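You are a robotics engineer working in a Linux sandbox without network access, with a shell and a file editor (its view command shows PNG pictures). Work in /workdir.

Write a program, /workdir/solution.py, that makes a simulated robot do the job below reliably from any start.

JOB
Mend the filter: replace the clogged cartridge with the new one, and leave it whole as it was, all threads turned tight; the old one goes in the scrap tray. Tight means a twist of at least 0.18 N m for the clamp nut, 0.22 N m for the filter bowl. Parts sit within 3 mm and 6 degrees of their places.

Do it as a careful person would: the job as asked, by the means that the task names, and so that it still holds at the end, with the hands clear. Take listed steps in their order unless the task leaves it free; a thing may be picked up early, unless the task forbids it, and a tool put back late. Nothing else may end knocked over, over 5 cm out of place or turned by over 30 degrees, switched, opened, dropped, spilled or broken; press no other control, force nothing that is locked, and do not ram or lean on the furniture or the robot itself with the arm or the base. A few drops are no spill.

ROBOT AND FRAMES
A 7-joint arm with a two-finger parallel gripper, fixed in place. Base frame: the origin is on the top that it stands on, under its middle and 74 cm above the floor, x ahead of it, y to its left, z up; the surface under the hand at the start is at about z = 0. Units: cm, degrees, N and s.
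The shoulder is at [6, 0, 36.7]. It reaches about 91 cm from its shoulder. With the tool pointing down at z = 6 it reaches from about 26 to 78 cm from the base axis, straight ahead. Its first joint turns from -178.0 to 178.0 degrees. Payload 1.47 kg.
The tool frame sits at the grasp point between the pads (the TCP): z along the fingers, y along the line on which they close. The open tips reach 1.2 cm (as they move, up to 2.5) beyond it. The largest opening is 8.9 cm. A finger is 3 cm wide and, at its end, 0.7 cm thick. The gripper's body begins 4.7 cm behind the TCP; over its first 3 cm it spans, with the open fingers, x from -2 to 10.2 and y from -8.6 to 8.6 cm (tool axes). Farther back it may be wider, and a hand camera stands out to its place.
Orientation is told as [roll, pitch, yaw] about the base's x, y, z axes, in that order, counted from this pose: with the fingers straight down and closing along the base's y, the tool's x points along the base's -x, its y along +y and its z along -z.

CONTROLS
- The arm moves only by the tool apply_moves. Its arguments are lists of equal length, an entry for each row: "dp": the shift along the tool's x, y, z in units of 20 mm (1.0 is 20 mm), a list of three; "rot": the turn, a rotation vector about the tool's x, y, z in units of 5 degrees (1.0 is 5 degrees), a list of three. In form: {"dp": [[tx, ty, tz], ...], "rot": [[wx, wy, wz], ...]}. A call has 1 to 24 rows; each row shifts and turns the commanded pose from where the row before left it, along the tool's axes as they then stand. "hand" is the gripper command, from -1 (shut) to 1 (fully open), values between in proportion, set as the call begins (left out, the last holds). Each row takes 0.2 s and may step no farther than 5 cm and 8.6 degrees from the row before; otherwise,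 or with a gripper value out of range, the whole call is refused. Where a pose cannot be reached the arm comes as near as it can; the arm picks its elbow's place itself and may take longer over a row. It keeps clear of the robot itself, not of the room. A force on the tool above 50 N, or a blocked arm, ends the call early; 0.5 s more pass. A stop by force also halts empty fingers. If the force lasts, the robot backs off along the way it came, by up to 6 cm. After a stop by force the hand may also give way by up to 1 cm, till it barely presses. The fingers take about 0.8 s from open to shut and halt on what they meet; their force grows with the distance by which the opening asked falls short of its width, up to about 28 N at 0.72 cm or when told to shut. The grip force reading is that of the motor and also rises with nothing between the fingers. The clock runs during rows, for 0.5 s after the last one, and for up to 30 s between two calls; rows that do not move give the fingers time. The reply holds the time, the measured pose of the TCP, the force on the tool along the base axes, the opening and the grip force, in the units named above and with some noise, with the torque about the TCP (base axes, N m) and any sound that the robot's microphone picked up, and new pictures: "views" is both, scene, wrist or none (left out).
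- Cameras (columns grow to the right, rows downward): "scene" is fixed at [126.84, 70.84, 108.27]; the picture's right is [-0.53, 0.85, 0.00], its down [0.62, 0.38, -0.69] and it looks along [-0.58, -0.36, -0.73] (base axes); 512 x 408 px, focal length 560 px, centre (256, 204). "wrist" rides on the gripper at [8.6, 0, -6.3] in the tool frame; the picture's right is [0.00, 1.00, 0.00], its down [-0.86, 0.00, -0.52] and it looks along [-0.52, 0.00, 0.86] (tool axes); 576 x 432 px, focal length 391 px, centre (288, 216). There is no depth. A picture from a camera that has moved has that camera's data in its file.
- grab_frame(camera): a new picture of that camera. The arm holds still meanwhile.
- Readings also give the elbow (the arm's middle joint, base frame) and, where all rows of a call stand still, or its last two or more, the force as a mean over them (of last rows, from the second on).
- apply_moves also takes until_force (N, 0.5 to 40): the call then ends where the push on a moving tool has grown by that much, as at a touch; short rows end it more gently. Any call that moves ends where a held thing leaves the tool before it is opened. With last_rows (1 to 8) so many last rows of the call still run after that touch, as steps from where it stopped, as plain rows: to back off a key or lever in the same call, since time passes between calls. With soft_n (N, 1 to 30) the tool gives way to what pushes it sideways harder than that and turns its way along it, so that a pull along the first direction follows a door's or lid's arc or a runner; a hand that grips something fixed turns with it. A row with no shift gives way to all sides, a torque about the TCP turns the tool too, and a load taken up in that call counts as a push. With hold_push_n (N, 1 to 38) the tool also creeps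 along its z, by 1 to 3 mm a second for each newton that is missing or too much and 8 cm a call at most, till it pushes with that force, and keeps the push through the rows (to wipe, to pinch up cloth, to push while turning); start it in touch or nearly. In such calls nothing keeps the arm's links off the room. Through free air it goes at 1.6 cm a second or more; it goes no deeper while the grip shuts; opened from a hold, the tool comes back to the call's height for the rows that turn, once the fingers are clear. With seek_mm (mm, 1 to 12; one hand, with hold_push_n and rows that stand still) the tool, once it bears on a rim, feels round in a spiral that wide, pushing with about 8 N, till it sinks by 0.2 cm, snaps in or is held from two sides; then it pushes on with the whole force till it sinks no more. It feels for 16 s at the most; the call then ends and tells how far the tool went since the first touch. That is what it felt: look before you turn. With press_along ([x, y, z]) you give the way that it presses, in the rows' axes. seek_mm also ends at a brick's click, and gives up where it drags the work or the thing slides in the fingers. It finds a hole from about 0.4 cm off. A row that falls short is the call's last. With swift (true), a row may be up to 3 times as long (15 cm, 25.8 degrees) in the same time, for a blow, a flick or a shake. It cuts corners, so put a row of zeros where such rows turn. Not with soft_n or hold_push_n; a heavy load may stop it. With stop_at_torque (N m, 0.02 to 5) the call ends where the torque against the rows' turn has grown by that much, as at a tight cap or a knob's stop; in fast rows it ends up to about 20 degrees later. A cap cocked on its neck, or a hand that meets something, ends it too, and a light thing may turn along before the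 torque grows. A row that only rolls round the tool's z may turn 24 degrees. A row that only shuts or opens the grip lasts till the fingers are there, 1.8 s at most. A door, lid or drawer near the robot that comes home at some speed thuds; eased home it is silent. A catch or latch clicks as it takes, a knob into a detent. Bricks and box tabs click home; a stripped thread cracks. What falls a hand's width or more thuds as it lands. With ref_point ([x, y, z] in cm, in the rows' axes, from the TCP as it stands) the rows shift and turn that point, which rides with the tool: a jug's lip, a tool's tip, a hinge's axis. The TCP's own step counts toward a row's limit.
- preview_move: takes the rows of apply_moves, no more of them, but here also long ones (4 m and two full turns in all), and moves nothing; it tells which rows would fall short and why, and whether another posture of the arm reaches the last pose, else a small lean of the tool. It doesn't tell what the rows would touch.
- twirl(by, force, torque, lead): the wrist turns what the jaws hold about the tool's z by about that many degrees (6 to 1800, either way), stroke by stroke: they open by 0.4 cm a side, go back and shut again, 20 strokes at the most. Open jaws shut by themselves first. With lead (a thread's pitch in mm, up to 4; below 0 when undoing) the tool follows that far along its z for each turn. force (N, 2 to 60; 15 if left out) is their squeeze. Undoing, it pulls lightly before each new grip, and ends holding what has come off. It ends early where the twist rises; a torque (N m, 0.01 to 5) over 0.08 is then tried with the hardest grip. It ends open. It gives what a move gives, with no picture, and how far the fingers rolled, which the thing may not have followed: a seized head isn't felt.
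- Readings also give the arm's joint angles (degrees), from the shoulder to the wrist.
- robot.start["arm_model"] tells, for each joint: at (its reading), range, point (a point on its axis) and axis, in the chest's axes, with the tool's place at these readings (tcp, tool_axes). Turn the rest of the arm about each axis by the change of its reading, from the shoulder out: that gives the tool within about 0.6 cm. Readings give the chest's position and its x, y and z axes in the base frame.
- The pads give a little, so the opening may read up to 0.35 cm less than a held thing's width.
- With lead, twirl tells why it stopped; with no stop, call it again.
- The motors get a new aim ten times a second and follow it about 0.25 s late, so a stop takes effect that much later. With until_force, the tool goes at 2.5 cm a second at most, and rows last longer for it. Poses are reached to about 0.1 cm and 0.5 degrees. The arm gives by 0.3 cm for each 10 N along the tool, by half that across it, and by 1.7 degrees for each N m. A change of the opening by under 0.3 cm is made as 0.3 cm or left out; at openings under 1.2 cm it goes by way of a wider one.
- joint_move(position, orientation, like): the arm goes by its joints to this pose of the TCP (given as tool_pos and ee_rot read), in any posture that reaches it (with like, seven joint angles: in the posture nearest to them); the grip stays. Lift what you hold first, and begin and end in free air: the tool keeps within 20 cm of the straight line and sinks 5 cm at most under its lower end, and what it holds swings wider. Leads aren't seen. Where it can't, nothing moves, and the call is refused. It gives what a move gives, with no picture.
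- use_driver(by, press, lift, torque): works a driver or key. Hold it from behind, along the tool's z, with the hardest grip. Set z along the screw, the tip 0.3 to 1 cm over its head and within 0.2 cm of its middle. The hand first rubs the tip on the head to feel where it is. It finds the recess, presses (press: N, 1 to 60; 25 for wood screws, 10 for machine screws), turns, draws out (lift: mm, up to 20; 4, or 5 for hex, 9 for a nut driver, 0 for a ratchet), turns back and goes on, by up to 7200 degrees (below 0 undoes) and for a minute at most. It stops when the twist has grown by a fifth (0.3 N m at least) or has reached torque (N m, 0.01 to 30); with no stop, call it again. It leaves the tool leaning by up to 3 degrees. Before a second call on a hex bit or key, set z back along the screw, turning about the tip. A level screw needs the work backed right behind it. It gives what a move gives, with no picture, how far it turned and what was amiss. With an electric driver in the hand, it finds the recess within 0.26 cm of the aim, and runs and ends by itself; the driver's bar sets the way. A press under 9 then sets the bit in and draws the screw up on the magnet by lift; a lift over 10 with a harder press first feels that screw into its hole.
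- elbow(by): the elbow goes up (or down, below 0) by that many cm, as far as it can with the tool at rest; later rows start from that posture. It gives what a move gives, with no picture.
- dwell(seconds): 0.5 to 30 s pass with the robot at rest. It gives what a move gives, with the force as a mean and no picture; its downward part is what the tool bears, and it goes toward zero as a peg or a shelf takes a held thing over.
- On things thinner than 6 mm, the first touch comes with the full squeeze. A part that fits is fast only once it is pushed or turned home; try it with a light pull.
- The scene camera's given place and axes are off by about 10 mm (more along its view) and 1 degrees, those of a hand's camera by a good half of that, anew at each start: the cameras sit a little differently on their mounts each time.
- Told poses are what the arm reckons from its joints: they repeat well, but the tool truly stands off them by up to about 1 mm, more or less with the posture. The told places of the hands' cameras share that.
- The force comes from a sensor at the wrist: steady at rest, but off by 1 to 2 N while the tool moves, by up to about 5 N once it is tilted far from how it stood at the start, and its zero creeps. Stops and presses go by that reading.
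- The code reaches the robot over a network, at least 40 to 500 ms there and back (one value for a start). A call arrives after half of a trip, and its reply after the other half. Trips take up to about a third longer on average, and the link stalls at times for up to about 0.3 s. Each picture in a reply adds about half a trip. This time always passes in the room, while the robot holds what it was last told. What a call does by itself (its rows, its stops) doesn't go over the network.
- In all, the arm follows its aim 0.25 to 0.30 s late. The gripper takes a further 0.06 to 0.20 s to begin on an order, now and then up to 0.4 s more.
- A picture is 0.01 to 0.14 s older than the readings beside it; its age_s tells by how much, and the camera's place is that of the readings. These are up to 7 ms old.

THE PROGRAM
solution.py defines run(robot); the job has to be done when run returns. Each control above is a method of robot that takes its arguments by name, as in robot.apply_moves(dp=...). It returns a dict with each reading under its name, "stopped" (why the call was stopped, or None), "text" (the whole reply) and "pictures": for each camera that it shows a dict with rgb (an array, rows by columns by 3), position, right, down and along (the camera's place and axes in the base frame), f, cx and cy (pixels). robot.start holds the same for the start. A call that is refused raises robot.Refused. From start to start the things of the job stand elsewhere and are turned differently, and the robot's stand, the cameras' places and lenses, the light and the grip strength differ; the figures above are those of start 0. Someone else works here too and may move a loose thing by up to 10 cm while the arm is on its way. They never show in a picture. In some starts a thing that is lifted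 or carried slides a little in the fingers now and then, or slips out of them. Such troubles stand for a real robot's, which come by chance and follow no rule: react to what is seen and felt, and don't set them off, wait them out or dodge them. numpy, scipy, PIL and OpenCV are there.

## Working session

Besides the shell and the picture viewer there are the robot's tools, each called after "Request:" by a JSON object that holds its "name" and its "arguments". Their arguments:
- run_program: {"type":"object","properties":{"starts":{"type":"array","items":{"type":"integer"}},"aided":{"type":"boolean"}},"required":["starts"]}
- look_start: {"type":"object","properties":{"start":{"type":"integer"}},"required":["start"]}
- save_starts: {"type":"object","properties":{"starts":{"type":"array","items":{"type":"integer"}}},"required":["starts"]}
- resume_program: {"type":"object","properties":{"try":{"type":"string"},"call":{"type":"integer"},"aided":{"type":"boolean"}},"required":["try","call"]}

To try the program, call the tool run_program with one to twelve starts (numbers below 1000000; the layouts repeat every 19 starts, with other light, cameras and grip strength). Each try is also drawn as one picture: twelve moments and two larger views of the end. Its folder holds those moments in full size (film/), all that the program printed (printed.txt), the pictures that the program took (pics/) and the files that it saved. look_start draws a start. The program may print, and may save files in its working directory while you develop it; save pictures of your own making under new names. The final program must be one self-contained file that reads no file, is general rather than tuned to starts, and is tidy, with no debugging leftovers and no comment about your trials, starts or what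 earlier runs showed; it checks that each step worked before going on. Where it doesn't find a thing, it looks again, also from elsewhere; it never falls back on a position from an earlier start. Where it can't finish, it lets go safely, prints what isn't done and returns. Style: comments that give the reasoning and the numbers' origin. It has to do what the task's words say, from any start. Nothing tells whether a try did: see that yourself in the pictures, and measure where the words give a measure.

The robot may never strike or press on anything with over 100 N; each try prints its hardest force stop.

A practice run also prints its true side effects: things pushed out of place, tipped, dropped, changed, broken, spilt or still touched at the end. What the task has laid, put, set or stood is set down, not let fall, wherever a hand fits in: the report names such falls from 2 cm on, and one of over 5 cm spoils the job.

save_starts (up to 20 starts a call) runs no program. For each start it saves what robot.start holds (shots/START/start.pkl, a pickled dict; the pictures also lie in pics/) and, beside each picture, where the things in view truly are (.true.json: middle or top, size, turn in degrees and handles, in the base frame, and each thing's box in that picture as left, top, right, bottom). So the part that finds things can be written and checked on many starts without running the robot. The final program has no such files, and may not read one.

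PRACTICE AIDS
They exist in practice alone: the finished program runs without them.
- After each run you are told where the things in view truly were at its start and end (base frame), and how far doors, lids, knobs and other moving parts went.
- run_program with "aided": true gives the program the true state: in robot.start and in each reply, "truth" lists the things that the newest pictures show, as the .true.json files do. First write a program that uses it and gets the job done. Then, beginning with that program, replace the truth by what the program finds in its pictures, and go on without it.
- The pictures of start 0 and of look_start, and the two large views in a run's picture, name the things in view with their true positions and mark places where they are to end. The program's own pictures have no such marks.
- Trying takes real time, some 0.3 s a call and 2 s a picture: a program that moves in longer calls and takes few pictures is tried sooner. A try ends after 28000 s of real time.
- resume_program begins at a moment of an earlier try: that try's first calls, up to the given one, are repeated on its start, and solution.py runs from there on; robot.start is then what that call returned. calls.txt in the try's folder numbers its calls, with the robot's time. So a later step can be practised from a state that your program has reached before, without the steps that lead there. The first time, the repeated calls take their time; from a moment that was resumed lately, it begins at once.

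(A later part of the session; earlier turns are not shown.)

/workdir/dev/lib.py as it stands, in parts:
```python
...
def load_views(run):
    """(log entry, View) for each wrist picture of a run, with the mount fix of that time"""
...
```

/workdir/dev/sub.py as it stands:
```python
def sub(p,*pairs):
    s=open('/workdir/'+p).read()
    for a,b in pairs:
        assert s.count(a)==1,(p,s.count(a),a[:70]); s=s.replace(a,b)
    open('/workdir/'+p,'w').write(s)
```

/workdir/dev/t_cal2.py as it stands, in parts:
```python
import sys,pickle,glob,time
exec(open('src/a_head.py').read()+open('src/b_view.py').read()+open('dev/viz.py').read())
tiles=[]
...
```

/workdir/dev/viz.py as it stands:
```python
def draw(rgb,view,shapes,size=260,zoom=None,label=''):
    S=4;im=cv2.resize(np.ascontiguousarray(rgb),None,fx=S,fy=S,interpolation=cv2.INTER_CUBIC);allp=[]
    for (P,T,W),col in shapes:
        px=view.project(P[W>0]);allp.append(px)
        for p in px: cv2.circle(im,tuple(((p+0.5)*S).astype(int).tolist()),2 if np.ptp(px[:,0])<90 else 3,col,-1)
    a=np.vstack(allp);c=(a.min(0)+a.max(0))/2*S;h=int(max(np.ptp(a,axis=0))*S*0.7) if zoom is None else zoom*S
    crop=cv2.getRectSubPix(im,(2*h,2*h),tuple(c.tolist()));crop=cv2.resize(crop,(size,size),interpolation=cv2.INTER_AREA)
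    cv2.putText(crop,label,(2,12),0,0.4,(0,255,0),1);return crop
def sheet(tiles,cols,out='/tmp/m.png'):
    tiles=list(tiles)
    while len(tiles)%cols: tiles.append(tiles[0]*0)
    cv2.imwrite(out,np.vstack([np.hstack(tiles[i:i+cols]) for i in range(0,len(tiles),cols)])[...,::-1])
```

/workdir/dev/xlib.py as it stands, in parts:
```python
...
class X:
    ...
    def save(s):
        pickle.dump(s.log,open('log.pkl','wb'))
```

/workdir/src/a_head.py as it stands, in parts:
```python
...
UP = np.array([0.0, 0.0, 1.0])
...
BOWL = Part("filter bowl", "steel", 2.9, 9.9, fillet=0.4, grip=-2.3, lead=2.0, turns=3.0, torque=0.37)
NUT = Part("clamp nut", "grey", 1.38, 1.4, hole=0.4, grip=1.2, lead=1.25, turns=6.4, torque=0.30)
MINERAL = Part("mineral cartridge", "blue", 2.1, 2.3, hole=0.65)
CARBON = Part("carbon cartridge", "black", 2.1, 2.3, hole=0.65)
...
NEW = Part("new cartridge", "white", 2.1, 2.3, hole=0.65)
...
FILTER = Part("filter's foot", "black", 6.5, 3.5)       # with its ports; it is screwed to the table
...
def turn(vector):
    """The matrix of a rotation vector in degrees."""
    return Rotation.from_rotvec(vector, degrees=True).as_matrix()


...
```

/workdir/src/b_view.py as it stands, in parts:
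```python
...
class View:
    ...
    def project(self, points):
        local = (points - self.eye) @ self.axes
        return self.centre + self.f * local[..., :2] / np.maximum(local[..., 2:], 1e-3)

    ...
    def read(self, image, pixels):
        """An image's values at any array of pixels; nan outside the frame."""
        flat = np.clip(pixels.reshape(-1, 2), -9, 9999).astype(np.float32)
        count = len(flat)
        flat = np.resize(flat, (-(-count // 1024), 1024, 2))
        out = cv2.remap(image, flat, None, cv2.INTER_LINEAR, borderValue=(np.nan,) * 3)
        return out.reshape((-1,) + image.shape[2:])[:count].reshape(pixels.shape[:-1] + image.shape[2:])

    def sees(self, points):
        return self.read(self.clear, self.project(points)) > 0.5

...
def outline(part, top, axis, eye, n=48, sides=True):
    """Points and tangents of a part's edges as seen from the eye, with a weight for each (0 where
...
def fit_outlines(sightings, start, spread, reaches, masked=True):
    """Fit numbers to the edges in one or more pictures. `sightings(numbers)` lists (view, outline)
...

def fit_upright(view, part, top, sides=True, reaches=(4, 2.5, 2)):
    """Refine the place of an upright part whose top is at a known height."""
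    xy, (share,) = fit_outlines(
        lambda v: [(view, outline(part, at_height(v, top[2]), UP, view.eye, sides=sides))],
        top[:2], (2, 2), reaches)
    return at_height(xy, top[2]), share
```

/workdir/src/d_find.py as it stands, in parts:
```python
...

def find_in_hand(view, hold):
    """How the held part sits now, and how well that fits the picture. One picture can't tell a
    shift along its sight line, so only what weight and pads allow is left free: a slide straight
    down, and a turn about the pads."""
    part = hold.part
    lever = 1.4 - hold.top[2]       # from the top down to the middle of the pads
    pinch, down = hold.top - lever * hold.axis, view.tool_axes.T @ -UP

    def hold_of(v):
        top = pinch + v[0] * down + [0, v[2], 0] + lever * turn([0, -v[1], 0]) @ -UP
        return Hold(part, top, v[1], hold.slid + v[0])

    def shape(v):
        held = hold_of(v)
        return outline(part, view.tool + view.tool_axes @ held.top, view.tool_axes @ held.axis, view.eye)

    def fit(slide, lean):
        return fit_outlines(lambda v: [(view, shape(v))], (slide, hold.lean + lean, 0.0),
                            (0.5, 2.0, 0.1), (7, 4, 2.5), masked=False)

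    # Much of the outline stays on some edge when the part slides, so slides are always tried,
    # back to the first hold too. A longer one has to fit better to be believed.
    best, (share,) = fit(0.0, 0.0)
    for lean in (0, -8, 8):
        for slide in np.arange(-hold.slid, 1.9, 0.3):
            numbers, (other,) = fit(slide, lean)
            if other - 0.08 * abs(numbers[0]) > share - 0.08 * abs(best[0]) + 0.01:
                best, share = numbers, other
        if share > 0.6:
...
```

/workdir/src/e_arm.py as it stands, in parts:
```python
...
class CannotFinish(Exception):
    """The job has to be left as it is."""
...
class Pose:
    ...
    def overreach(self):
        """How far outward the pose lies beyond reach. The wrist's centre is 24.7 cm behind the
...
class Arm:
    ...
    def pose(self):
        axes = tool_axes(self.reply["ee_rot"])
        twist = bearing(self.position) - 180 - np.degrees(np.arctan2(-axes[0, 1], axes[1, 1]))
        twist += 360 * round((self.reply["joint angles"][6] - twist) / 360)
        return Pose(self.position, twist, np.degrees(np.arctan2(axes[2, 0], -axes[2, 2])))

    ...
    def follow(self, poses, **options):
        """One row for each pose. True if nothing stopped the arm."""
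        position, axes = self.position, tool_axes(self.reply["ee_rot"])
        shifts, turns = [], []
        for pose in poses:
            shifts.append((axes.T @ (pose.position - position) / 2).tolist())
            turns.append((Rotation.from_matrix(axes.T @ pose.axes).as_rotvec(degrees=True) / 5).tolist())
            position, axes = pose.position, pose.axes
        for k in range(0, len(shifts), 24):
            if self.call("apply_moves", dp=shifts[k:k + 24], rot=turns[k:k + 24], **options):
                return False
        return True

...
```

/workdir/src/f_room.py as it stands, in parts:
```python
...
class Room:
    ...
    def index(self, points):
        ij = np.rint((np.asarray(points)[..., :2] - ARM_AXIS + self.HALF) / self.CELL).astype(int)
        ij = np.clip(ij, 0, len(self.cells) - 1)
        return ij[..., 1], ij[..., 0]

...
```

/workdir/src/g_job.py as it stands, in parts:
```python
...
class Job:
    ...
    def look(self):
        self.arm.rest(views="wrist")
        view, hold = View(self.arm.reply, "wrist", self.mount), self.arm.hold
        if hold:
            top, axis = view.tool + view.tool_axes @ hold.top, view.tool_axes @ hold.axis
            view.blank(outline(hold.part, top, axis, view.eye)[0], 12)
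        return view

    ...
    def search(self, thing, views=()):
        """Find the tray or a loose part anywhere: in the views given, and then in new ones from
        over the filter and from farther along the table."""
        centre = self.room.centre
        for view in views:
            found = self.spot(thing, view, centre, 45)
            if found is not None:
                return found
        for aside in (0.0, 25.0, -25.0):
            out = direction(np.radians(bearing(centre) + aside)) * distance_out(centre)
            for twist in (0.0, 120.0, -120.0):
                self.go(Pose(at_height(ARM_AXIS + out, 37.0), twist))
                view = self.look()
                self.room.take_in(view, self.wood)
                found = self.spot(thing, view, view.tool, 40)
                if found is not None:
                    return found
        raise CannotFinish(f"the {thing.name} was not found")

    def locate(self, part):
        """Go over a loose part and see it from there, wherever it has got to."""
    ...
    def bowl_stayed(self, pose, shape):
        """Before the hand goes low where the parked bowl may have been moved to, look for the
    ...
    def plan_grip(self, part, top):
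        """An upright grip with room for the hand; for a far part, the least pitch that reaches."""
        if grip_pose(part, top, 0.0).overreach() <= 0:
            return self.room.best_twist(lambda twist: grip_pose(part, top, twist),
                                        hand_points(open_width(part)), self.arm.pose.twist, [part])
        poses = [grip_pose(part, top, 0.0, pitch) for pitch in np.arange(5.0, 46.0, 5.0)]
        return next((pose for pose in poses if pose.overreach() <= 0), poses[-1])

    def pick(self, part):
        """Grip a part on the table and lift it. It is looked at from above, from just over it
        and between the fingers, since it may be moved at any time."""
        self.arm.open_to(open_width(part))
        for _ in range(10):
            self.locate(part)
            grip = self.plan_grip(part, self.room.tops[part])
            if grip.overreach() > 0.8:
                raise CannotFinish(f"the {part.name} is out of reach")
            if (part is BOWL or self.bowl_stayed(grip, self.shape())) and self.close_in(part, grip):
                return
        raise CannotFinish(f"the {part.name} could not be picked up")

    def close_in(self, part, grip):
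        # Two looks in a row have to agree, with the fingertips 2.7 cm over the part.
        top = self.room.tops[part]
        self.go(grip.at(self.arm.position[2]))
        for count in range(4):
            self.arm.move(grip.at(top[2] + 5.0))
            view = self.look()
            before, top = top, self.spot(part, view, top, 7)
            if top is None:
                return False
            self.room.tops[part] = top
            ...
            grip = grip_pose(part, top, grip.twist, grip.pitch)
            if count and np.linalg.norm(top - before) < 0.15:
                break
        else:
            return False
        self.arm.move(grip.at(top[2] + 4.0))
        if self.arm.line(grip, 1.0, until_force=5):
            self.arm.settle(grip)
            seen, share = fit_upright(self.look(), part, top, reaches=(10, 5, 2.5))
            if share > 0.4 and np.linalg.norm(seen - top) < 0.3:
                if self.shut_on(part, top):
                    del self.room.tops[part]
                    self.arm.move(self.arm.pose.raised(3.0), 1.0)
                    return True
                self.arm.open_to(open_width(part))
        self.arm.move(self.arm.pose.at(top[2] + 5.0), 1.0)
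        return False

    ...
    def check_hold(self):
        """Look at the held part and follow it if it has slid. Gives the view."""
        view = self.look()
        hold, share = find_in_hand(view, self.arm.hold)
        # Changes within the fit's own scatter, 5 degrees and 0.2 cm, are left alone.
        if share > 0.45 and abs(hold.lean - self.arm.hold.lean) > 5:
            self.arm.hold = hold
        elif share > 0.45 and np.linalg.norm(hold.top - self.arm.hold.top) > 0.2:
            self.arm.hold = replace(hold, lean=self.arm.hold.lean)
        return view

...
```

```bash
cd /workdir && cat dev/t_hand.py; cat > dev/t_slides.py <<'EOF'
import sys,glob,pickle,numpy as np
from scipy.spatial.transform import Rotation
def tool_axes(rpy): return Rotation.from_euler("xyz", rpy, degrees=True).as_matrix() @ np.diag([-1.0, 1.0, -1.0])
for b in sys.argv[1:]:
  for d in sorted(glob.glob('runs/%s_*'%b)):
    try: L=pickle.load(open(d+'/log.pkl','rb'))
    except Exception as e: continue
    first=None; prev=None
    for e in L:
        h=e.get('hold')
        if not h: first=None; continue
        if first is None or first[0]!=h[0]: first=h; prev=np.array(h[1])
        if e['pictures'] and 'truth' in e:
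            for t in e['truth']:
                if t['name']==h[0] and 'centre' in t:
                    R=tool_axes(e['ee_rot']); ih=R.T@(np.array(t['centre'])+np.array([0,0,t['size'][2]/2])-e['tool_pos'])
                    if np.linalg.norm((ih-prev)[[0,2]])>0.28 or t.get('tilt',0)>2:
                        print(d[5:],e['n'],h[0],'first',np.round(first[1],2),'true',np.round(ih,2),'tilt',t.get('tilt'),'pitch',np.round(e['ee_rot'][:2],1),'believed',np.round(h[1],2),round(h[2],1)); prev=ih
EOF
python dev/t_slides.py 019 020 021 022 023
```

```text
import re,sys,glob,numpy as np
from collections import defaultdict
D=defaultdict(list)
for f in sum((sorted(glob.glob('runs/%s_*/trace.txt'%k)) for k in sys.argv[1:]),[]):
    L=open(f).read().split('\n');T={};n=0
    for l in L:
        l=l.strip()
        if l.startswith('#'): T={};n=l.split()[0]
        m=re.match(r'T (\w+) .*tilt (\d+).*inhand \[(.*)\]',l)
        if m: T[{'filter':'bowl','clamp':'nut'}.get(m[1],m[1])]=(np.array(m[3].split(),float),int(m[2]))
        m=re.match(r'=find_in_hand\(H\((\w+) \[(.*?)\] (\S+)\)\) \[H\(\w+ \[(.*?)\] (\S+)\) (\S+)\]',l)
        if m and m[1] in T and abs(float(m[3]))<2:
            t,tilt=T[m[1]];a=np.array(m[2].split(),float);b=np.array(m[4].split(),float)
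            D[m[1]].append((*(a-t),*(b-t),float(m[5]),float(m[6])))
            if np.abs(a-t).max()>0.25 or np.abs(b-t).max()>0.25 or tilt>2 or abs(float(m[5]))>4 or float(m[6])<0.45: print(f[5:16],n,m[1],'true',t,tilt,'prior',a,'fit',b,m[5],m[6])
np.set_printoptions(precision=2,suppress=True,linewidth=200)
for k,v in D.items(): v=np.array(v);print(k,len(v),'mean',v.mean(0),'sd',v.std(0))
019_start0 64 filter bowl first [ 0.    0.   -2.27] true [-0.1   0.08 -1.73] tilt 0 pitch [0. 0.] believed [ 0.    0.   -2.27] 0.0
019_start0 296 filter bowl first [-0.    0.   -2.35] true [ 0.06 -0.15 -1.71] tilt 0 pitch [ 0.  -0.4] believed [-0.    0.   -2.35] 0.0
019_start11 36 filter bowl first [ 0.   -0.   -2.32] true [-0.01 -0.15 -1.92] tilt 2 pitch [-0.9 -0.2] believed [ 0.   -0.   -2.32] 0.0
019_start11 62 clamp nut first [-0.    0.    1.18] true [ 0.03 -0.06  1.47] tilt 1 pitch [0.  0.4] believed [-0.01  0.    1.48] 0.0
019_start14 88 mineral cartridge first [ 0.01 -0.    0.46] true [-0.06 -0.01  0.89] tilt 0 pitch [0. 0.] believed [ 0.01 -0.    0.46] 0.0
019_start15 37 filter bowl first [ 0.   0.  -2.3] true [ 0.23 -0.01 -1.74] tilt 3 pitch [0.3 0.2] believed [ 0.   0.  -2.3] 0.0
019_start15 39 filter bowl first [ 0.   0.  -2.3] true [ 0.21 -0.06 -1.7 ] tilt 3 pitch [-0.2  0.1] believed [ 0.   0.  -2.3] 0.0
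019_start15 42 filter bowl first [ 0.   0.  -2.3] true [ 0.13 -0.01 -1.78] tilt 3 pitch [-0.4  0. ] believed [ 0.   0.  -2.3] 0.0
019_start15 90 mineral cartridge first [ 0.05 -0.    0.43] true [ 0.04 -0.03  1.03] tilt 0 pitch [-0.2  0.5] believed [ 0.05 -0.    0.43] 0.0
019_start15 112 carbon cartridge first [-0.05  0.    0.49] true [-0.06  0.02  0.96] tilt 0 pitch [-0.3  0.1] believed [-0.05  0.    0.49] 0.0
019_start2 35 filter bowl first [ 0.    0.   -2.26] true [ 0.09 -0.1  -0.84] tilt 1 pitch [0.2 0.9] believed [ 0.    0.   -2.26] 0.0
019_start2 61 clamp nut first [-0.   -0.    1.22] true [ 0.12 -0.15  1.86] tilt 1 pitch [-0.4 -1.1] believed [-0.   -0.    1.22] 0.0
019_start3 33 filter bowl first [-0.   -0.   -2.31] true [-0.05 -0.14 -1.84] tilt 0 pitch [-0.1  0. ] believed [-0.   -0.   -2.31] 0.0
019_start3 38 filter bowl first [-0.   -0.   -2.31] true [ 0.06  0.02 -1.33] tilt 0 pitch [-0.1  0.3] believed [-0.   -0.   -2.31] 0.0
019_start3 59 clamp nut first [-0.    0.    1.21] true [-0.08 -0.06  1.74] tilt 0 pitch [0. 0.] believed [-0.    0.    1.21] 0.0
019_start3 63 clamp nut first [-0.    0.    1.21] true [-0.14  0.04  1.75] tilt 3 pitch [-0.1 -3.2] believed [-0.01  0.    1.69] -3.2
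019_start4 61 clamp nut first [-0.   0.   1.2] true [-0.05  0.01  1.15] tilt 3 pitch [-0.1 -3.2] believed [-0.01  0.    1.16] -3.0
019_start8 36 filter bowl first [-0.   -0.   -2.32] true [-0.05 -0.   -2.04] tilt 0 pitch [-0.5  0.2] believed [-0.   -0.   -2.32] 0.0
019_start9 63 clamp nut first [-0.   -0.    1.14] true [-0.1   0.06  1.18] tilt 3 pitch [ 1.  -1.4] believed [-0.   -0.    1.14] 0.0
022_start15 172 mineral cartridge first [-0.08  0.    0.46] true [-0.11  0.02  0.96] tilt 0 pitch [0.1 0. ] believed [-0.08  0.    0.46] 0.0
022_start15 242 clogged cartridge first [0.04 0.   1.45] true [-0.01 -0.04  1.73] tilt 0 pitch [-0.1  0.3] believed [0.04 0.   1.68] 0.0
022_start8 190 carbon cartridge first [-0.06  0.    0.43] true [0.01 0.08 1.35] tilt 0 pitch [0.2 0.1] believed [-0.06  0.    0.43] 0.0
023_start42 160 mineral cartridge first [ 0.02 -0.    0.49] true [ 0.1  -0.01  1.05] tilt 0 pitch [ 0.  -0.2] believed [ 0.02 -0.    0.49] 0.0
023_start46 314 clamp nut first [-0.04 -0.    1.22] true [0.  0.  0.9] tilt 0 pitch [-0.1  0. ] believed [-0.04 -0.    1.22] 0.0
023_start49 185 carbon cartridge first [-0.04  0.    0.45] true [ 0.56 -0.66  4.95] tilt 0 pitch [-0.2  0.2] believed [-0.04  0.    0.45] 0.0
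```

```bash
cd /workdir && cat dev/lib.py; ls runs/023_start41/pics | head -5; grep -n "^ *241\b" runs/023_start41/calls.txt | head -2; grep "=cal" runs/023_start41/trace.txt | tail -4
```

```text
import sys,pickle,glob,time,json,os
for _f in sorted(glob.glob('/workdir/src/*.py')): exec(compile(open(_f).read(),_f,'exec'))
exec(open('/workdir/dev/viz.py').read())
np.set_printoptions(precision=2,suppress=True,linewidth=200)
def load_views(run):
    """(log entry, View) for each wrist picture of a run, with the mount fix of that time"""
    L=pickle.load(open(run+'/log.pkl','rb')); files=sorted(glob.glob(run+'/pics/*wrist.png')); out=[]
    from PIL import Image
    W=[d for d in L if 'wrist' in d['pictures']]
    for d,f in zip(W,files):
        d['pictures']['wrist']['rgb']=np.array(Image.open(f).convert('RGB'))
    m=Mount(W[0]); m.fix=np.array(W[-1]['fix'])
    return [(d,View(d,'wrist',m)) for d in W[:len(files)]]
000_scene.json
000_scene.png
000_wrist.json
000_wrist.png
003_scene.json
241:241 497.8 s apply_moves
  =cal True fix[0.53 0.22 0.46 0.20 -1.05 0.32] c[54.91 29.53] sc0.06
  =cal True fix[0.54 0.32 0.39 0.30 -1.03 0.64] c[54.94 29.52] sc0.13
  =cal True fix[0.56 0.39 0.34 0.37 -1.02 0.92] c[54.95 29.52] sc0.19
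  =cal True fix[0.57 0.43 0.33 0.47 -1.03 0.90] c[54.95 29.53] sc0.20
```

```bash
cd /workdir && cat dev/viz.py; cat > /tmp/t1.py <<'EOF'
exec(open('/workdir/dev/lib.py').read())
V=load_views('runs/023_start41')
ims=[]
for d,v in V:
    if d['n'] in (237,241):
        top=np.array([69.14,22.67,2.3])
        seen,share=fit_upright(v,NEW,top,reaches=(10,5,2.5))
        print(d['n'],seen,share)
        im=d['pictures']['wrist']['rgb'].copy()
        p,t,w=outline(NEW,seen,UP,v.eye)
        for q,ww,s in zip(v.project(p),w,v.sees(p)):
            if ww>0: cv2.circle(im,tuple(int(round(a)) for a in q),1,(0,255,0) if s else (255,0,0),-1)
        ims.append(im)
from PIL import Image
Image.fromarray(np.hstack(ims)).save('/tmp/a.png')
EOF
python /tmp/t1.py; grep "=cal" runs/023_start41/trace.txt
```

```text
def draw(rgb,view,shapes,size=260,zoom=None,label=''):
    S=4;im=cv2.resize(np.ascontiguousarray(rgb),None,fx=S,fy=S,interpolation=cv2.INTER_CUBIC);allp=[]
    for (P,T,W),col in shapes:
        px=view.project(P[W>0]);allp.append(px)
        for p in px: cv2.circle(im,tuple(((p+0.5)*S).astype(int).tolist()),2 if np.ptp(px[:,0])<90 else 3,col,-1)
    a=np.vstack(allp);c=(a.min(0)+a.max(0))/2*S;h=int(max(np.ptp(a,axis=0))*S*0.7) if zoom is None else zoom*S
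    crop=cv2.getRectSubPix(im,(2*h,2*h),tuple(c.tolist()));crop=cv2.resize(crop,(size,size),interpolation=cv2.INTER_AREA)
    cv2.putText(crop,label,(2,12),0,0.4,(0,255,0),1);return crop
def sheet(tiles,cols,out='/tmp/m.png'):
    tiles=list(tiles)
    while len(tiles)%cols: tiles.append(tiles[0]*0)
    cv2.imwrite(out,np.vstack([np.hstack(tiles[i:i+cols]) for i in range(0,len(tiles),cols)])[...,::-1])
237 [69.14 22.67  2.3 ] 0.7719608381816319
241 [69.16 22.6   2.3 ] 0.39040592534201485
    =cal True fix[-0.01 0.01 -0.04 -0.01 -0.01 -0.00] c[54.79 29.60] sc0.00
  =cal True fix[0.02 0.04 -0.08 -0.03 0.00 -0.00] c[54.84 29.58] sc0.00
  =cal True fix[0.05 0.06 -0.05 -0.05 -0.01 -0.07] c[54.87 29.55] sc0.03
  =cal True fix[0.05 0.01 0.17 -0.14 -0.05 0.09] c[54.91 29.52] sc0.05
  =cal True fix[0.04 0.02 0.16 -0.12 -0.04 0.09] c[54.90 29.53] sc0.07
  =cal True fix[1.02 0.14 0.14 0.09 -1.75 0.10] c[54.90 29.53] sc0.07
  =cal True fix[0.76 0.32 0.24 0.37 -1.34 0.37] c[54.93 29.56] sc0.08
  =cal True fix[0.53 0.22 0.46 0.20 -1.05 0.32] c[54.91 29.53] sc0.06
  =cal True fix[0.54 0.32 0.39 0.30 -1.03 0.64] c[54.94 29.52] sc0.13
  =cal True fix[0.56 0.39 0.34 0.37 -1.02 0.92] c[54.95 29.52] sc0.19
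  =cal True fix[0.57 0.43 0.33 0.47 -1.03 0.90] c[54.95 29.53] sc0.20
```

View /tmp/a.png

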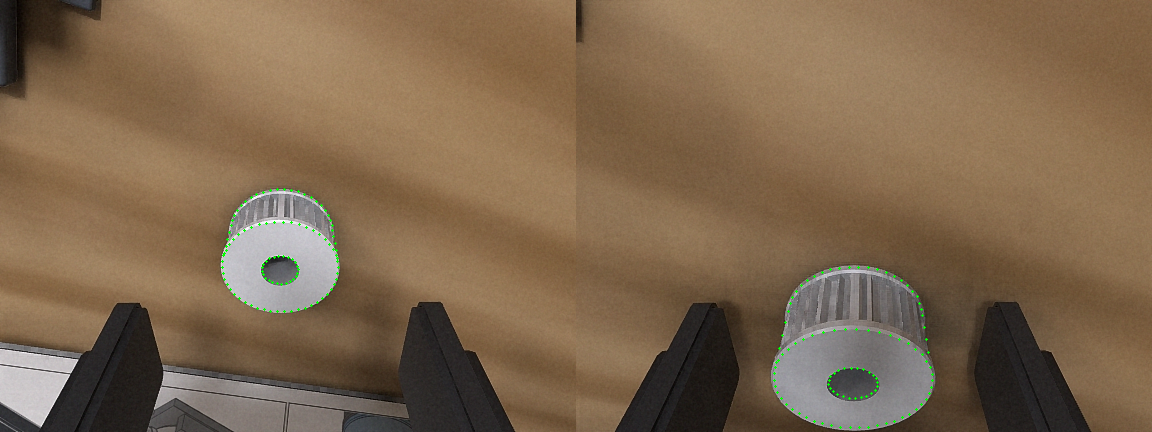

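```bash
cd /workdir && for n in $(grep -n "heard: thud\|^ *!! check_hold\|!! park\|!! lift_clear" runs/023_start49/trace.txt | cut -d: -f1 | head -3); do sed -n "$((n-9)),$((n+3))p" runs/023_start49/trace.txt | cut -c1-170; echo ...; done
cat > dev/t_cal.py <<'EOF'
import re,sys,glob,numpy as np,pickle
np.set_printoptions(precision=2,suppress=True,linewidth=200)
for d in sum((sorted(glob.glob('runs/%s_*'%k)) for k in sys.argv[1:]),[]):
    L=open(d+'/trace.txt').read().split('\n'); cal=[l.strip() for l in L if '=cal' in l]
    G=pickle.load(open(d+'/log.pkl','rb'))
    from scipy.spatial.transform import Rotation
    errs=[]
    for i,l in enumerate(L):
        m=re.match(r'\s*>shut_on  (\w+) \[(.*)\]',l)
        if m and L[i-1].strip().startswith('T ') and float(m[2].split()[2])<3:
            t=re.search(r'c\[(.*?)\]',L[i-1]); n=int(re.search(r'#(\d+)',L[i+1])[1])
            R=Rotation.from_euler('xyz',G[n]['ee_rot'],degrees=True).as_matrix()@np.diag([-1.,1,-1])
            e=np.array(m[2].split(),float)-np.array(t[1].split(),float); e[2]=0
            errs.append((R.T@e)[:2])
    errs=np.array(errs)
    print(d[5:],cal[-1][10:], 'err', errs.mean(0) if len(errs) else '', len(errs))
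EOF
python dev/t_cal.py 022 023
```

```text
    #183 1 views=wrist t387 p[55.02 -9.44 18.44] r[0.00 -0.30] J7 -14 w4.16 g28 F[0.90 0.40 -0.60] M-0.01  
       T carbon c[55.00 -9.50 16.80] tilt 0 z[15.70 18.00] inhand [-0.02 0.06 0.49]
       T clogged c[55.00 -9.40 5.60] tilt 0 z[4.40 6.70] inhand [0.04 -0.04 11.69]
    =find_in_hand(H(carbon [-0.04 0.00 0.45] 0.0)) [H(carbon [-0.03 -0.00 0.48] 0.2) 0.76]
>park 
  >bowl_stayed  P([61.03 7.02 2.75] -30 0) [..38]
  #184 20  t392 p[61.13 7.03 7.34] r[-0.20 0.30] J7 -23 w4.04 g0 F[0.90 0.50 0.10] M0.00  
  #185 1 views=wrist t393 p[61.05 7.01 7.30] r[-0.20 0.20] J7 -23 w0.00 g16 F[0.90 0.40 -0.10] M-0.01 STOP stopped in row 1: the held thing left the tool; the commanded p
     T carbon c[61.10 7.90 1.20] tilt 0 z[0.00 2.30] inhand [0.56 -0.66 4.95]
  !! park Mishap('the carbon cartridge slipped out of the fingers')
>recover  carbon 9.00
  #186 3 hand=0.60 t395 p[61.06 7.02 7.32] r[-0.20 0.20] J7 -23 w7.05 g0 F[1.00 0.30 -0.10] M-0.01  
  #187 8  t397 p[61.05 7.01 17.96] r[-0.20 0.30] J7 -25 w7.05 g0 F[0.60 0.00 0.10] M0.00  
...
    #296 1  t566 p[42.01 8.05 2.76] r[0.10 -0.20] J7 -87 w7.09 g0 F[0.50 -0.10 0.60] M-0.01  
    #297 1 views=wrist t567 p[42.02 8.06 2.76] r[0.10 -0.20] J7 -87 w7.09 g0 F[0.80 -0.20 0.30] M-0.01  
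       T mineral c[42.10 8.10 1.20] tilt 0 z[0.00 2.30] inhand [0.02 0.09 0.41]
    >shut_on  mineral [42.04 8.06 2.30]
      #298 3 hand=-1.00 t569 p[42.01 8.06 2.76] r[0.00 -0.20] J7 -87 w4.20 g28 F[0.70 -0.20 0.70] M-0.01  
    #299 3  t570 p[41.94 8.07 5.72] r[0.00 -0.20] J7 -87 w4.20 g28 F[0.50 -0.60 -0.10] M-0.01  
>slide_on  11.30
  >bowl_stayed  P([54.98 -9.45 8.10] -15 0) [..38]
  >line_up  13.45 -15.00
    #300 24  t575 p[52.26 -3.82 18.55] r[-0.30 0.00] J7 -36 w0.85 g2 F[1.00 -0.20 0.50] M-0.01 STOP stopped in row 23: the held thing left the tool; the commanded pose is
    !! line_up Mishap('the mineral cartridge slipped out of the fingers')
  !! slide_on Mishap('the mineral cartridge slipped out of the fingers')
>recover  mineral 11.30
...
022_start0 fix[0.33 -0.06 -0.38 0.16 -0.68 0.56] c[55.03 29.57] sc0.11 err [ 0.12 -0.02] 5
022_start1 fix[0.04 0.29 0.89 -0.22 -0.26 0.56] c[29.42 -45.02] sc0.06 err [0.05 0.05] 5
022_start11 fix[-0.57 0.29 0.08 -0.36 -0.15 -0.04] c[54.99 -9.42] sc0.11 err [-0.01 -0.01] 4
022_start13 fix[0.10 0.47 0.28 0.09 -0.40 -0.00] c[55.01 29.41] sc0.18 err [-0.    0.06] 5
022_start15 fix[-0.34 -0.02 -0.34 0.03 0.23 0.52] c[19.43 -50.02] sc0.05 err [0.06 0.04] 5
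022_start21 fix[0.30 0.06 0.91 -0.31 -0.13 0.57] c[35.01 -29.43] sc0.15 err [-0.02  0.01] 4
022_start24 fix[0.03 -0.07 0.46 0.75 -0.49 0.66] c[49.98 19.40] sc0.12 err [-0.06  0.06] 4
022_start3 fix[0.03 0.40 -0.75 0.54 0.07 -0.05] c[54.97 29.42] sc0.07 err [-0.05 -0.04] 5
022_start4 fix[-0.58 -0.11 -0.23 -0.05 0.15 0.50] c[50.02 29.47] sc0.11 err [ 0.01 -0.01] 4
022_start7 fix[-0.41 0.81 1.16 -0.10 -0.16 1.49] c[19.47 -49.96] sc0.14 err [0.02 0.02] 5
022_start8 fix[-0.20 0.39 0.49 0.26 -0.44 1.08] c[54.96 24.42] sc0.14 err [-0.01  0.03] 4
022_start9 fix[-0.12 0.04 0.31 0.58 -0.50 1.02] c[50.04 29.39] sc0.12 err [0.05 0.09] 4
023_start38 fix[-0.25 0.33 0.11 0.18 -0.34 1.22] c[55.06 29.42] sc0.15 err [0.01 0.05] 5
023_start39 fix[0.56 0.76 0.05 0.29 0.04 -0.44] c[29.47 -45.02] sc0.08 err [0.07 0.  ] 5
023_start40 fix[-0.23 0.51 -0.24 -0.10 -0.26 0.29] c[35.01 -29.46] sc0.15 err [ 0.01 -0.03] 4
023_start41 fix[0.57 0.43 0.33 0.47 -1.03 0.90] c[54.95 29.53] sc0.20 err  0
023_start42 fix[-0.75 0.03 -0.33 -0.44 0.21 -0.17] c[50.03 29.43] sc0.17 err [-0.    0.03] 4
023_start43 fix[0.44 0.18 -0.36 0.46 0.51 0.41] c[49.99 19.45] sc0.18 err [-0.02  0.02] 4
023_start44 fix[-0.47 -0.04 0.45 0.87 0.07 0.15] c[52.71 -10.94] sc0.08 err [0. 0.] 4
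023_start45 fix[-0.16 0.19 0.30 -0.26 -0.88 -0.04] c[19.42 -49.99] sc0.13 err [-0.01  0.06] 5
023_start46 fix[1.01 0.08 -1.07 -0.06 -0.07 0.19] c[55.03 24.45] sc0.14 err [0.01 0.07] 4
023_start47 fix[-0.22 -0.19 -0.05 0.08 0.42 0.24] c[50.05 29.48] sc0.11 err [0.08 0.03] 4
023_start48 fix[-0.06 -0.03 0.13 0.23 -0.30 0.71] c[50.03 24.41] sc0.19 err [-0.03  0.05] 4
023_start49 fix[-1.04 0.03 0.89 -0.02 -0.50 -0.06] c[54.99 -9.44] sc0.22 err [-0.01 -0.  ] 6
```

```bash
cd /workdir && cat > /tmp/t2.py <<'EOF'
exec(open('/workdir/dev/lib.py').read())
import re
P={'new':NEW,'carbon':CARBON,'mineral':MINERAL,'nut':NUT,'bowl':BOWL}
R={}
for run in sorted(glob.glob('runs/023_*'))+sorted(glob.glob('runs/022_*'))[:6]:
    L=open(run+'/trace.txt').read().split('\n'); want={}
    for i,l in enumerate(L):
        m=re.match(r'\s*>shut_on  (\w+) \[(.*)\]',l)
        if m and abs(float(m[2].split()[2])-P.get(m[1],FILTER).height)<0.01:
            want[int(re.search(r'#(\d+)',L[i+1])[1])-1]=(P[m[1]],np.array(m[2].split(),float))
    if '41' in run: want[241]=(NEW,np.array([69.14,22.67,2.3]))
    for d,v in load_views(run):
        if d['n'] in want:
            part,top=want[d['n']]
            row=[]
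            for off in ([0,0,0],[1.5,0,0],[0,1.5,0],[-3,0,0]):
                t=top+v.tool_axes@off
                s2,sh2=fit_upright(v,part,t,reaches=(10,5,2.5))
                s3,(sh3,)=fit_outlines(lambda x:[(v,outline(part,x,UP,v.eye))],t,(1,1,0.3),(10,5,2.5))
                row+=[sh2,sh3] if any(off) else [sh2,np.linalg.norm(s2-top),sh3,np.linalg.norm((s3-top)[:2]),s3[2]-top[2]]
            R.setdefault(part.name,[]).append(row)
for k,v in R.items():
    v=np.array(v); print(k,len(v)); print(' min',v.min(0)); print(' med',np.median(v,0)); print(' max',v.max(0))
EOF
time python /tmp/t2.py
```

```text
new cartridge 24
 min [ 0.39  0.01  0.65  0.01 -0.02  0.1   0.1   0.14  0.15  0.04  0.04]
 med [0.78 0.04 0.83 0.07 0.1  0.24 0.25 0.2  0.2  0.14 0.15]
 max [0.97 0.1  0.97 0.27 0.26 0.39 0.4  0.28 0.27 0.32 0.34]
carbon cartridge 18
 min [ 0.68  0.    0.64  0.02 -0.09  0.07  0.13  0.13  0.15  0.07  0.09]
 med [ 0.8   0.04  0.79  0.07 -0.03  0.3   0.32  0.31  0.32  0.21  0.23]
 max [0.93 0.13 0.97 0.14 0.1  0.55 0.53 0.61 0.61 0.47 0.46]
mineral cartridge 19
 min [ 0.74  0.01  0.71  0.01 -0.08  0.13  0.13  0.14  0.13  0.1   0.1 ]
 med [ 0.87  0.04  0.88  0.05 -0.02  0.24  0.26  0.23  0.23  0.2   0.23]
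 max [0.98 0.11 0.98 0.16 0.12 0.56 0.55 0.48 0.48 0.36 0.39]
clamp nut 17
 min [ 0.66  0.    0.73  0.03 -0.16  0.14  0.14  0.1   0.09  0.07  0.06]
 med [0.78 0.04 0.85 0.14 0.09 0.23 0.24 0.19 0.2  0.1  0.1 ]
 max [0.92 0.08 0.91 0.26 0.26 0.51 0.51 0.44 0.43 0.28 0.3 ]
filter bowl 16
 min [ 0.5   0.02  0.5   0.01 -0.    0.03  0.02  0.03  0.04  0.01  0.01]
 med [0.69 0.08 0.75 0.11 0.12 0.09 0.11 0.12 0.11 0.16 0.16]
 max [0.9  0.16 0.93 0.22 0.21 0.28 0.28 0.34 0.3  0.29 0.28]
real	1m15.942s
user	1m14.010s
sys	0m1.281s
```

```bash
cd /workdir && cat > /tmp/e2.py <<'EOF'
exec(open('dev/sub.py').read())
s=open('src/d_find.py').read()
i=s.index('def find_in_hand')
s=s[:i]+'''def find_in_hand(view, hold):
    """How the held part sits now, and how well that fits the picture. One picture can't tell a
    shift along its sight line, so only what weight and pads allow is sought: a slide straight down."""
    down = view.tool_axes.T @ -UP

    def fit(slide):
        def shape(v):       # the second number takes up the camera's error across the pads
            top = view.tool + view.tool_axes @ (hold.top + v[0] * down + [0, v[1], 0])
            return outline(hold.part, top, view.tool_axes @ hold.axis, view.eye)

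        numbers, (share,) = fit_outlines(lambda v: [(view, shape(v))], (slide, 0.0), (0.5, 0.1),
                                         (7, 4, 2.5), masked=False)
        return numbers[0], share

    # Much of the outline stays on some edge when the part slides, so slides are always tried,
    # back to the first hold too. A longer one has to fit better to be believed.
    fits = [fit(slide) for slide in (0.0, *np.arange(-hold.slid, 1.9, 0.3))]
    slide, share = max(fits, key=lambda entry: entry[1] - 0.08 * abs(entry[0]))
    return replace(hold, top=hold.top + slide * down, slid=hold.slid + slide), share

'''
open('src/d_find.py','w').write(s)
sub('src/g_job.py',
("""        # Changes within the fit's own scatter, 5 degrees and 0.2 cm, are left alone.
        if share > 0.45 and abs(hold.lean - self.arm.hold.lean) > 5:
            self.arm.hold = hold
        elif share > 0.45 and np.linalg.norm(hold.top - self.arm.hold.top) > 0.2:
            self.arm.hold = replace(hold, lean=self.arm.hold.lean)
""", """        if share > 0.45 and abs(hold.slid - self.arm.hold.slid) > 0.2:      # beyond the fit's own scatter
            self.arm.hold = hold
"""),
("""        for _ in range(10):
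            self.locate(part)
            grip = self.plan_grip(part, self.room.tops[part])
            if grip.overreach() > 0.8:
                raise CannotFinish(f"the {part.name} is out of reach")
            if (part is BOWL or self.bowl_stayed(grip, self.shape())) and self.close_in(part, grip):
                return
""", """        for attempt in range(10):
            self.locate(part)
            grip = self.plan_grip(part, self.room.tops[part])
            if grip.overreach() > 0.8:
                raise CannotFinish(f"the {part.name} is out of reach")
            if (part is BOWL or self.bowl_stayed(grip, self.shape())) and self.close_in(part, grip, attempt < 3):
                return
"""),
("""    def close_in(self, part, grip):
        # Two looks in a row have to agree, with the fingertips 2.7 cm over the part.
""", """    def close_in(self, part, grip, strict):
        \"\"\"True if the part is gripped and lifted. Two looks in a row have to agree first, with the
        fingertips 2.7 cm over it; if strict, it also has to show clearly between the fingers.\"\"\"
"""),
("""            seen, share = fit_upright(self.look(), part, top, reaches=(10, 5, 2.5))
            if share > 0.4 and np.linalg.norm(seen - top) < 0.3:
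""", """            view = self.look()
            seen, (share,) = fit_outlines(lambda v: [(view, outline(part, v, UP, view.eye))],
                                          top, (1, 1, 0.3), (10, 5, 2.5))
            if share > (0.4 if strict else 0.2) and np.linalg.norm(seen - top) < 0.6:
"""))
sub('src/b_view.py',
("def fit_upright(view, part, top, sides=True, reaches=(4, 2.5, 2)):","def fit_upright(view, part, top, sides):"),
("        top[:2], (2, 2), reaches)","        top[:2], (2, 2), (4, 2.5, 2))"))
sub('src/e_arm.py',
('''        """One row for each pose. True if nothing stopped the arm."""''','''        """Go through poses, with a row for each, or more where one may not step so far (5 cm, 8.6
        degrees). True if nothing stopped the arm."""'''),
("""            shifts.append((axes.T @ (pose.position - position) / 2).tolist())
            turns.append((Rotation.from_matrix(axes.T @ pose.axes).as_rotvec(degrees=True) / 5).tolist())
            position, axes = pose.position, pose.axes
""","""            shift, swing = pose.position - position, Rotation.from_matrix(axes.T @ pose.axes).as_rotvec(degrees=True)
            count = int(max(np.linalg.norm(shift) / 4.9, np.linalg.norm(swing) / 8.5)) + 1
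            for k in range(count):
                shifts.append(((axes @ turn(swing * k / count)).T @ shift / count / 2).tolist())
                turns.append((swing / count / 5).tolist())
            position, axes = pose.position, pose.axes
"""))
EOF
python /tmp/e2.py && dev/build.sh && cat dev/t_inhand.py
```

```text
1530 solution.py
exec(open('dev/lib.py').read())
if os.environ.get('PATCH'): exec(open(os.environ['PATCH']).read())
PARTS={p.name:p for p in (BOWL,NUT,MINERAL,CARBON,NEW,CLOGGED)}
only=os.environ.get('ONLY','')
cache='/tmp/inhand_%s.pkl'%'_'.join(sys.argv[1:])
if not os.path.exists(cache):
    C=[]
    for run in sum((sorted(glob.glob('runs/%s_*'%k)) for k in sys.argv[1:]),[]):
        for o,v in load_views(run):
            if not o['hold'] or abs(o['hold'][2])>2: continue
            t=[t for t in o['truth'] if t['name']==o['hold'][0]]
            if t: C.append((run,o,v.mount.fix.copy(),v.mount.place,v.mount.axes,v.tool_axes.T@(np.array(t[0]['centre'])+UP*t[0]['size'][2]/2-v.tool),t[0]['tilt']))
    pickle.dump(C,open(cache,'wb'))
C=pickle.load(open(cache,'rb'));rng=np.random.default_rng(0);E={}
for run,o,fix,place,axes,true,tilt in C:
    p=PARTS[o['hold'][0]]
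    if only not in p.name: continue
    m=Mount(o);m.fix,m.place,m.axes=fix,place,axes;v=View(o,'wrist',m)
    for back in (0,rng.uniform(0.35,1.0)):
        h,s=find_in_hand(v,Hold(p,true*[1,0,1]-[0,0,back],0.0))
        e=h.top-true;E.setdefault((p.name,back>0),[]).append((e[0],e[2],h.lean,s))
        if abs(e[2])>0.3 or s<0.45: print(run[5:],o['n'],p.name[:9],'back %.1f err %.2f lean %.1f share %.2f z %.1f'%(back,e[2],h.lean,s,v.tool[2]))
for k,v in E.items(): v=np.array(v);print(k,len(v),v.mean(0),v.std(0))
```

```bash
cd /workdir && time python dev/t_inhand.py 022 023 2>&1 | tail -50
```

```text
022_start11 60 filter bo back 0.9 err -0.32 lean 0.0 share 0.60 z 12.2
022_start15 59 filter bo back 0.0 err 0.87 lean 0.0 share 0.62 z 12.5
022_start15 63 filter bo back 1.0 err -0.94 lean 0.0 share 0.57 z 12.3
022_start3 63 filter bo back 0.0 err 0.31 lean 0.0 share 0.72 z 23.2
022_start3 220 clogged c back 0.4 err 0.10 lean 0.0 share 0.43 z 8.1
022_start4 284 mineral c back 0.8 err -0.47 lean 0.0 share 0.55 z 17.6
022_start7 222 carbon ca back 0.0 err 0.31 lean 0.0 share 0.73 z 9.5
022_start7 416 filter bo back 0.0 err 0.30 lean 0.0 share 0.68 z 22.8
022_start7 416 filter bo back 0.5 err 0.38 lean 0.0 share 0.69 z 22.8
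023_start41 56 filter bo back 0.0 err 0.58 lean 0.0 share 0.58 z 12.5
023_start41 56 filter bo back 0.9 err -0.85 lean 0.0 share 0.47 z 12.5
023_start41 58 filter bo back 0.0 err 0.60 lean 0.0 share 0.55 z 23.4
023_start41 60 filter bo back 0.0 err 0.32 lean 0.0 share 0.64 z 12.2
023_start41 60 filter bo back 0.5 err 0.33 lean 0.0 share 0.63 z 12.2
023_start45 86 filter bo back 0.8 err -0.49 lean 0.0 share 0.55 z 12.1
023_start46 62 filter bo back 0.5 err -0.34 lean 0.0 share 0.76 z 23.2
023_start49 58 filter bo back 0.6 err -0.33 lean 0.0 share 0.89 z 12.5
023_start49 185 carbon ca back 0.0 err 0.60 lean 0.0 share 0.41 z 7.3
023_start49 185 carbon ca back 0.8 err -0.81 lean 0.0 share 0.39 z 7.3
('filter bowl', False) 93 [0.   0.09 0.   0.71] [0.   0.17 0.   0.1 ]
('filter bowl', True) 93 [ 0.   -0.03  0.    0.74] [0.   0.22 0.   0.11]
('clamp nut', False) 99 [0.   0.01 0.   0.73] [0.   0.06 0.   0.05]
('clamp nut', True) 99 [0.   0.01 0.   0.73] [0.   0.06 0.   0.05]
('mineral cartridge', False) 108 [-0.   -0.    0.    0.78] [0.   0.05 0.   0.11]
('mineral cartridge', True) 108 [-0.   -0.01  0.    0.78] [0.   0.07 0.   0.11]
('carbon cartridge', False) 115 [-0.    0.01  0.    0.76] [0.   0.08 0.   0.11]
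('carbon cartridge', True) 115 [-0.   -0.    0.    0.77] [0.   0.1  0.   0.11]
('clogged cartridge', False) 106 [0.   0.01 0.   0.79] [0.   0.06 0.   0.1 ]
('clogged cartridge', True) 106 [-0.    0.01  0.    0.8 ] [0.   0.06 0.   0.1 ]
('new cartridge', False) 37 [ 0.   -0.03  0.    0.81] [0.   0.06 0.   0.08]
('new cartridge', True) 37 [-0.   -0.03  0.    0.81] [0.   0.06 0.   0.08]
real	4m1.425s
user	3m58.605s
sys	0m2.321s
```

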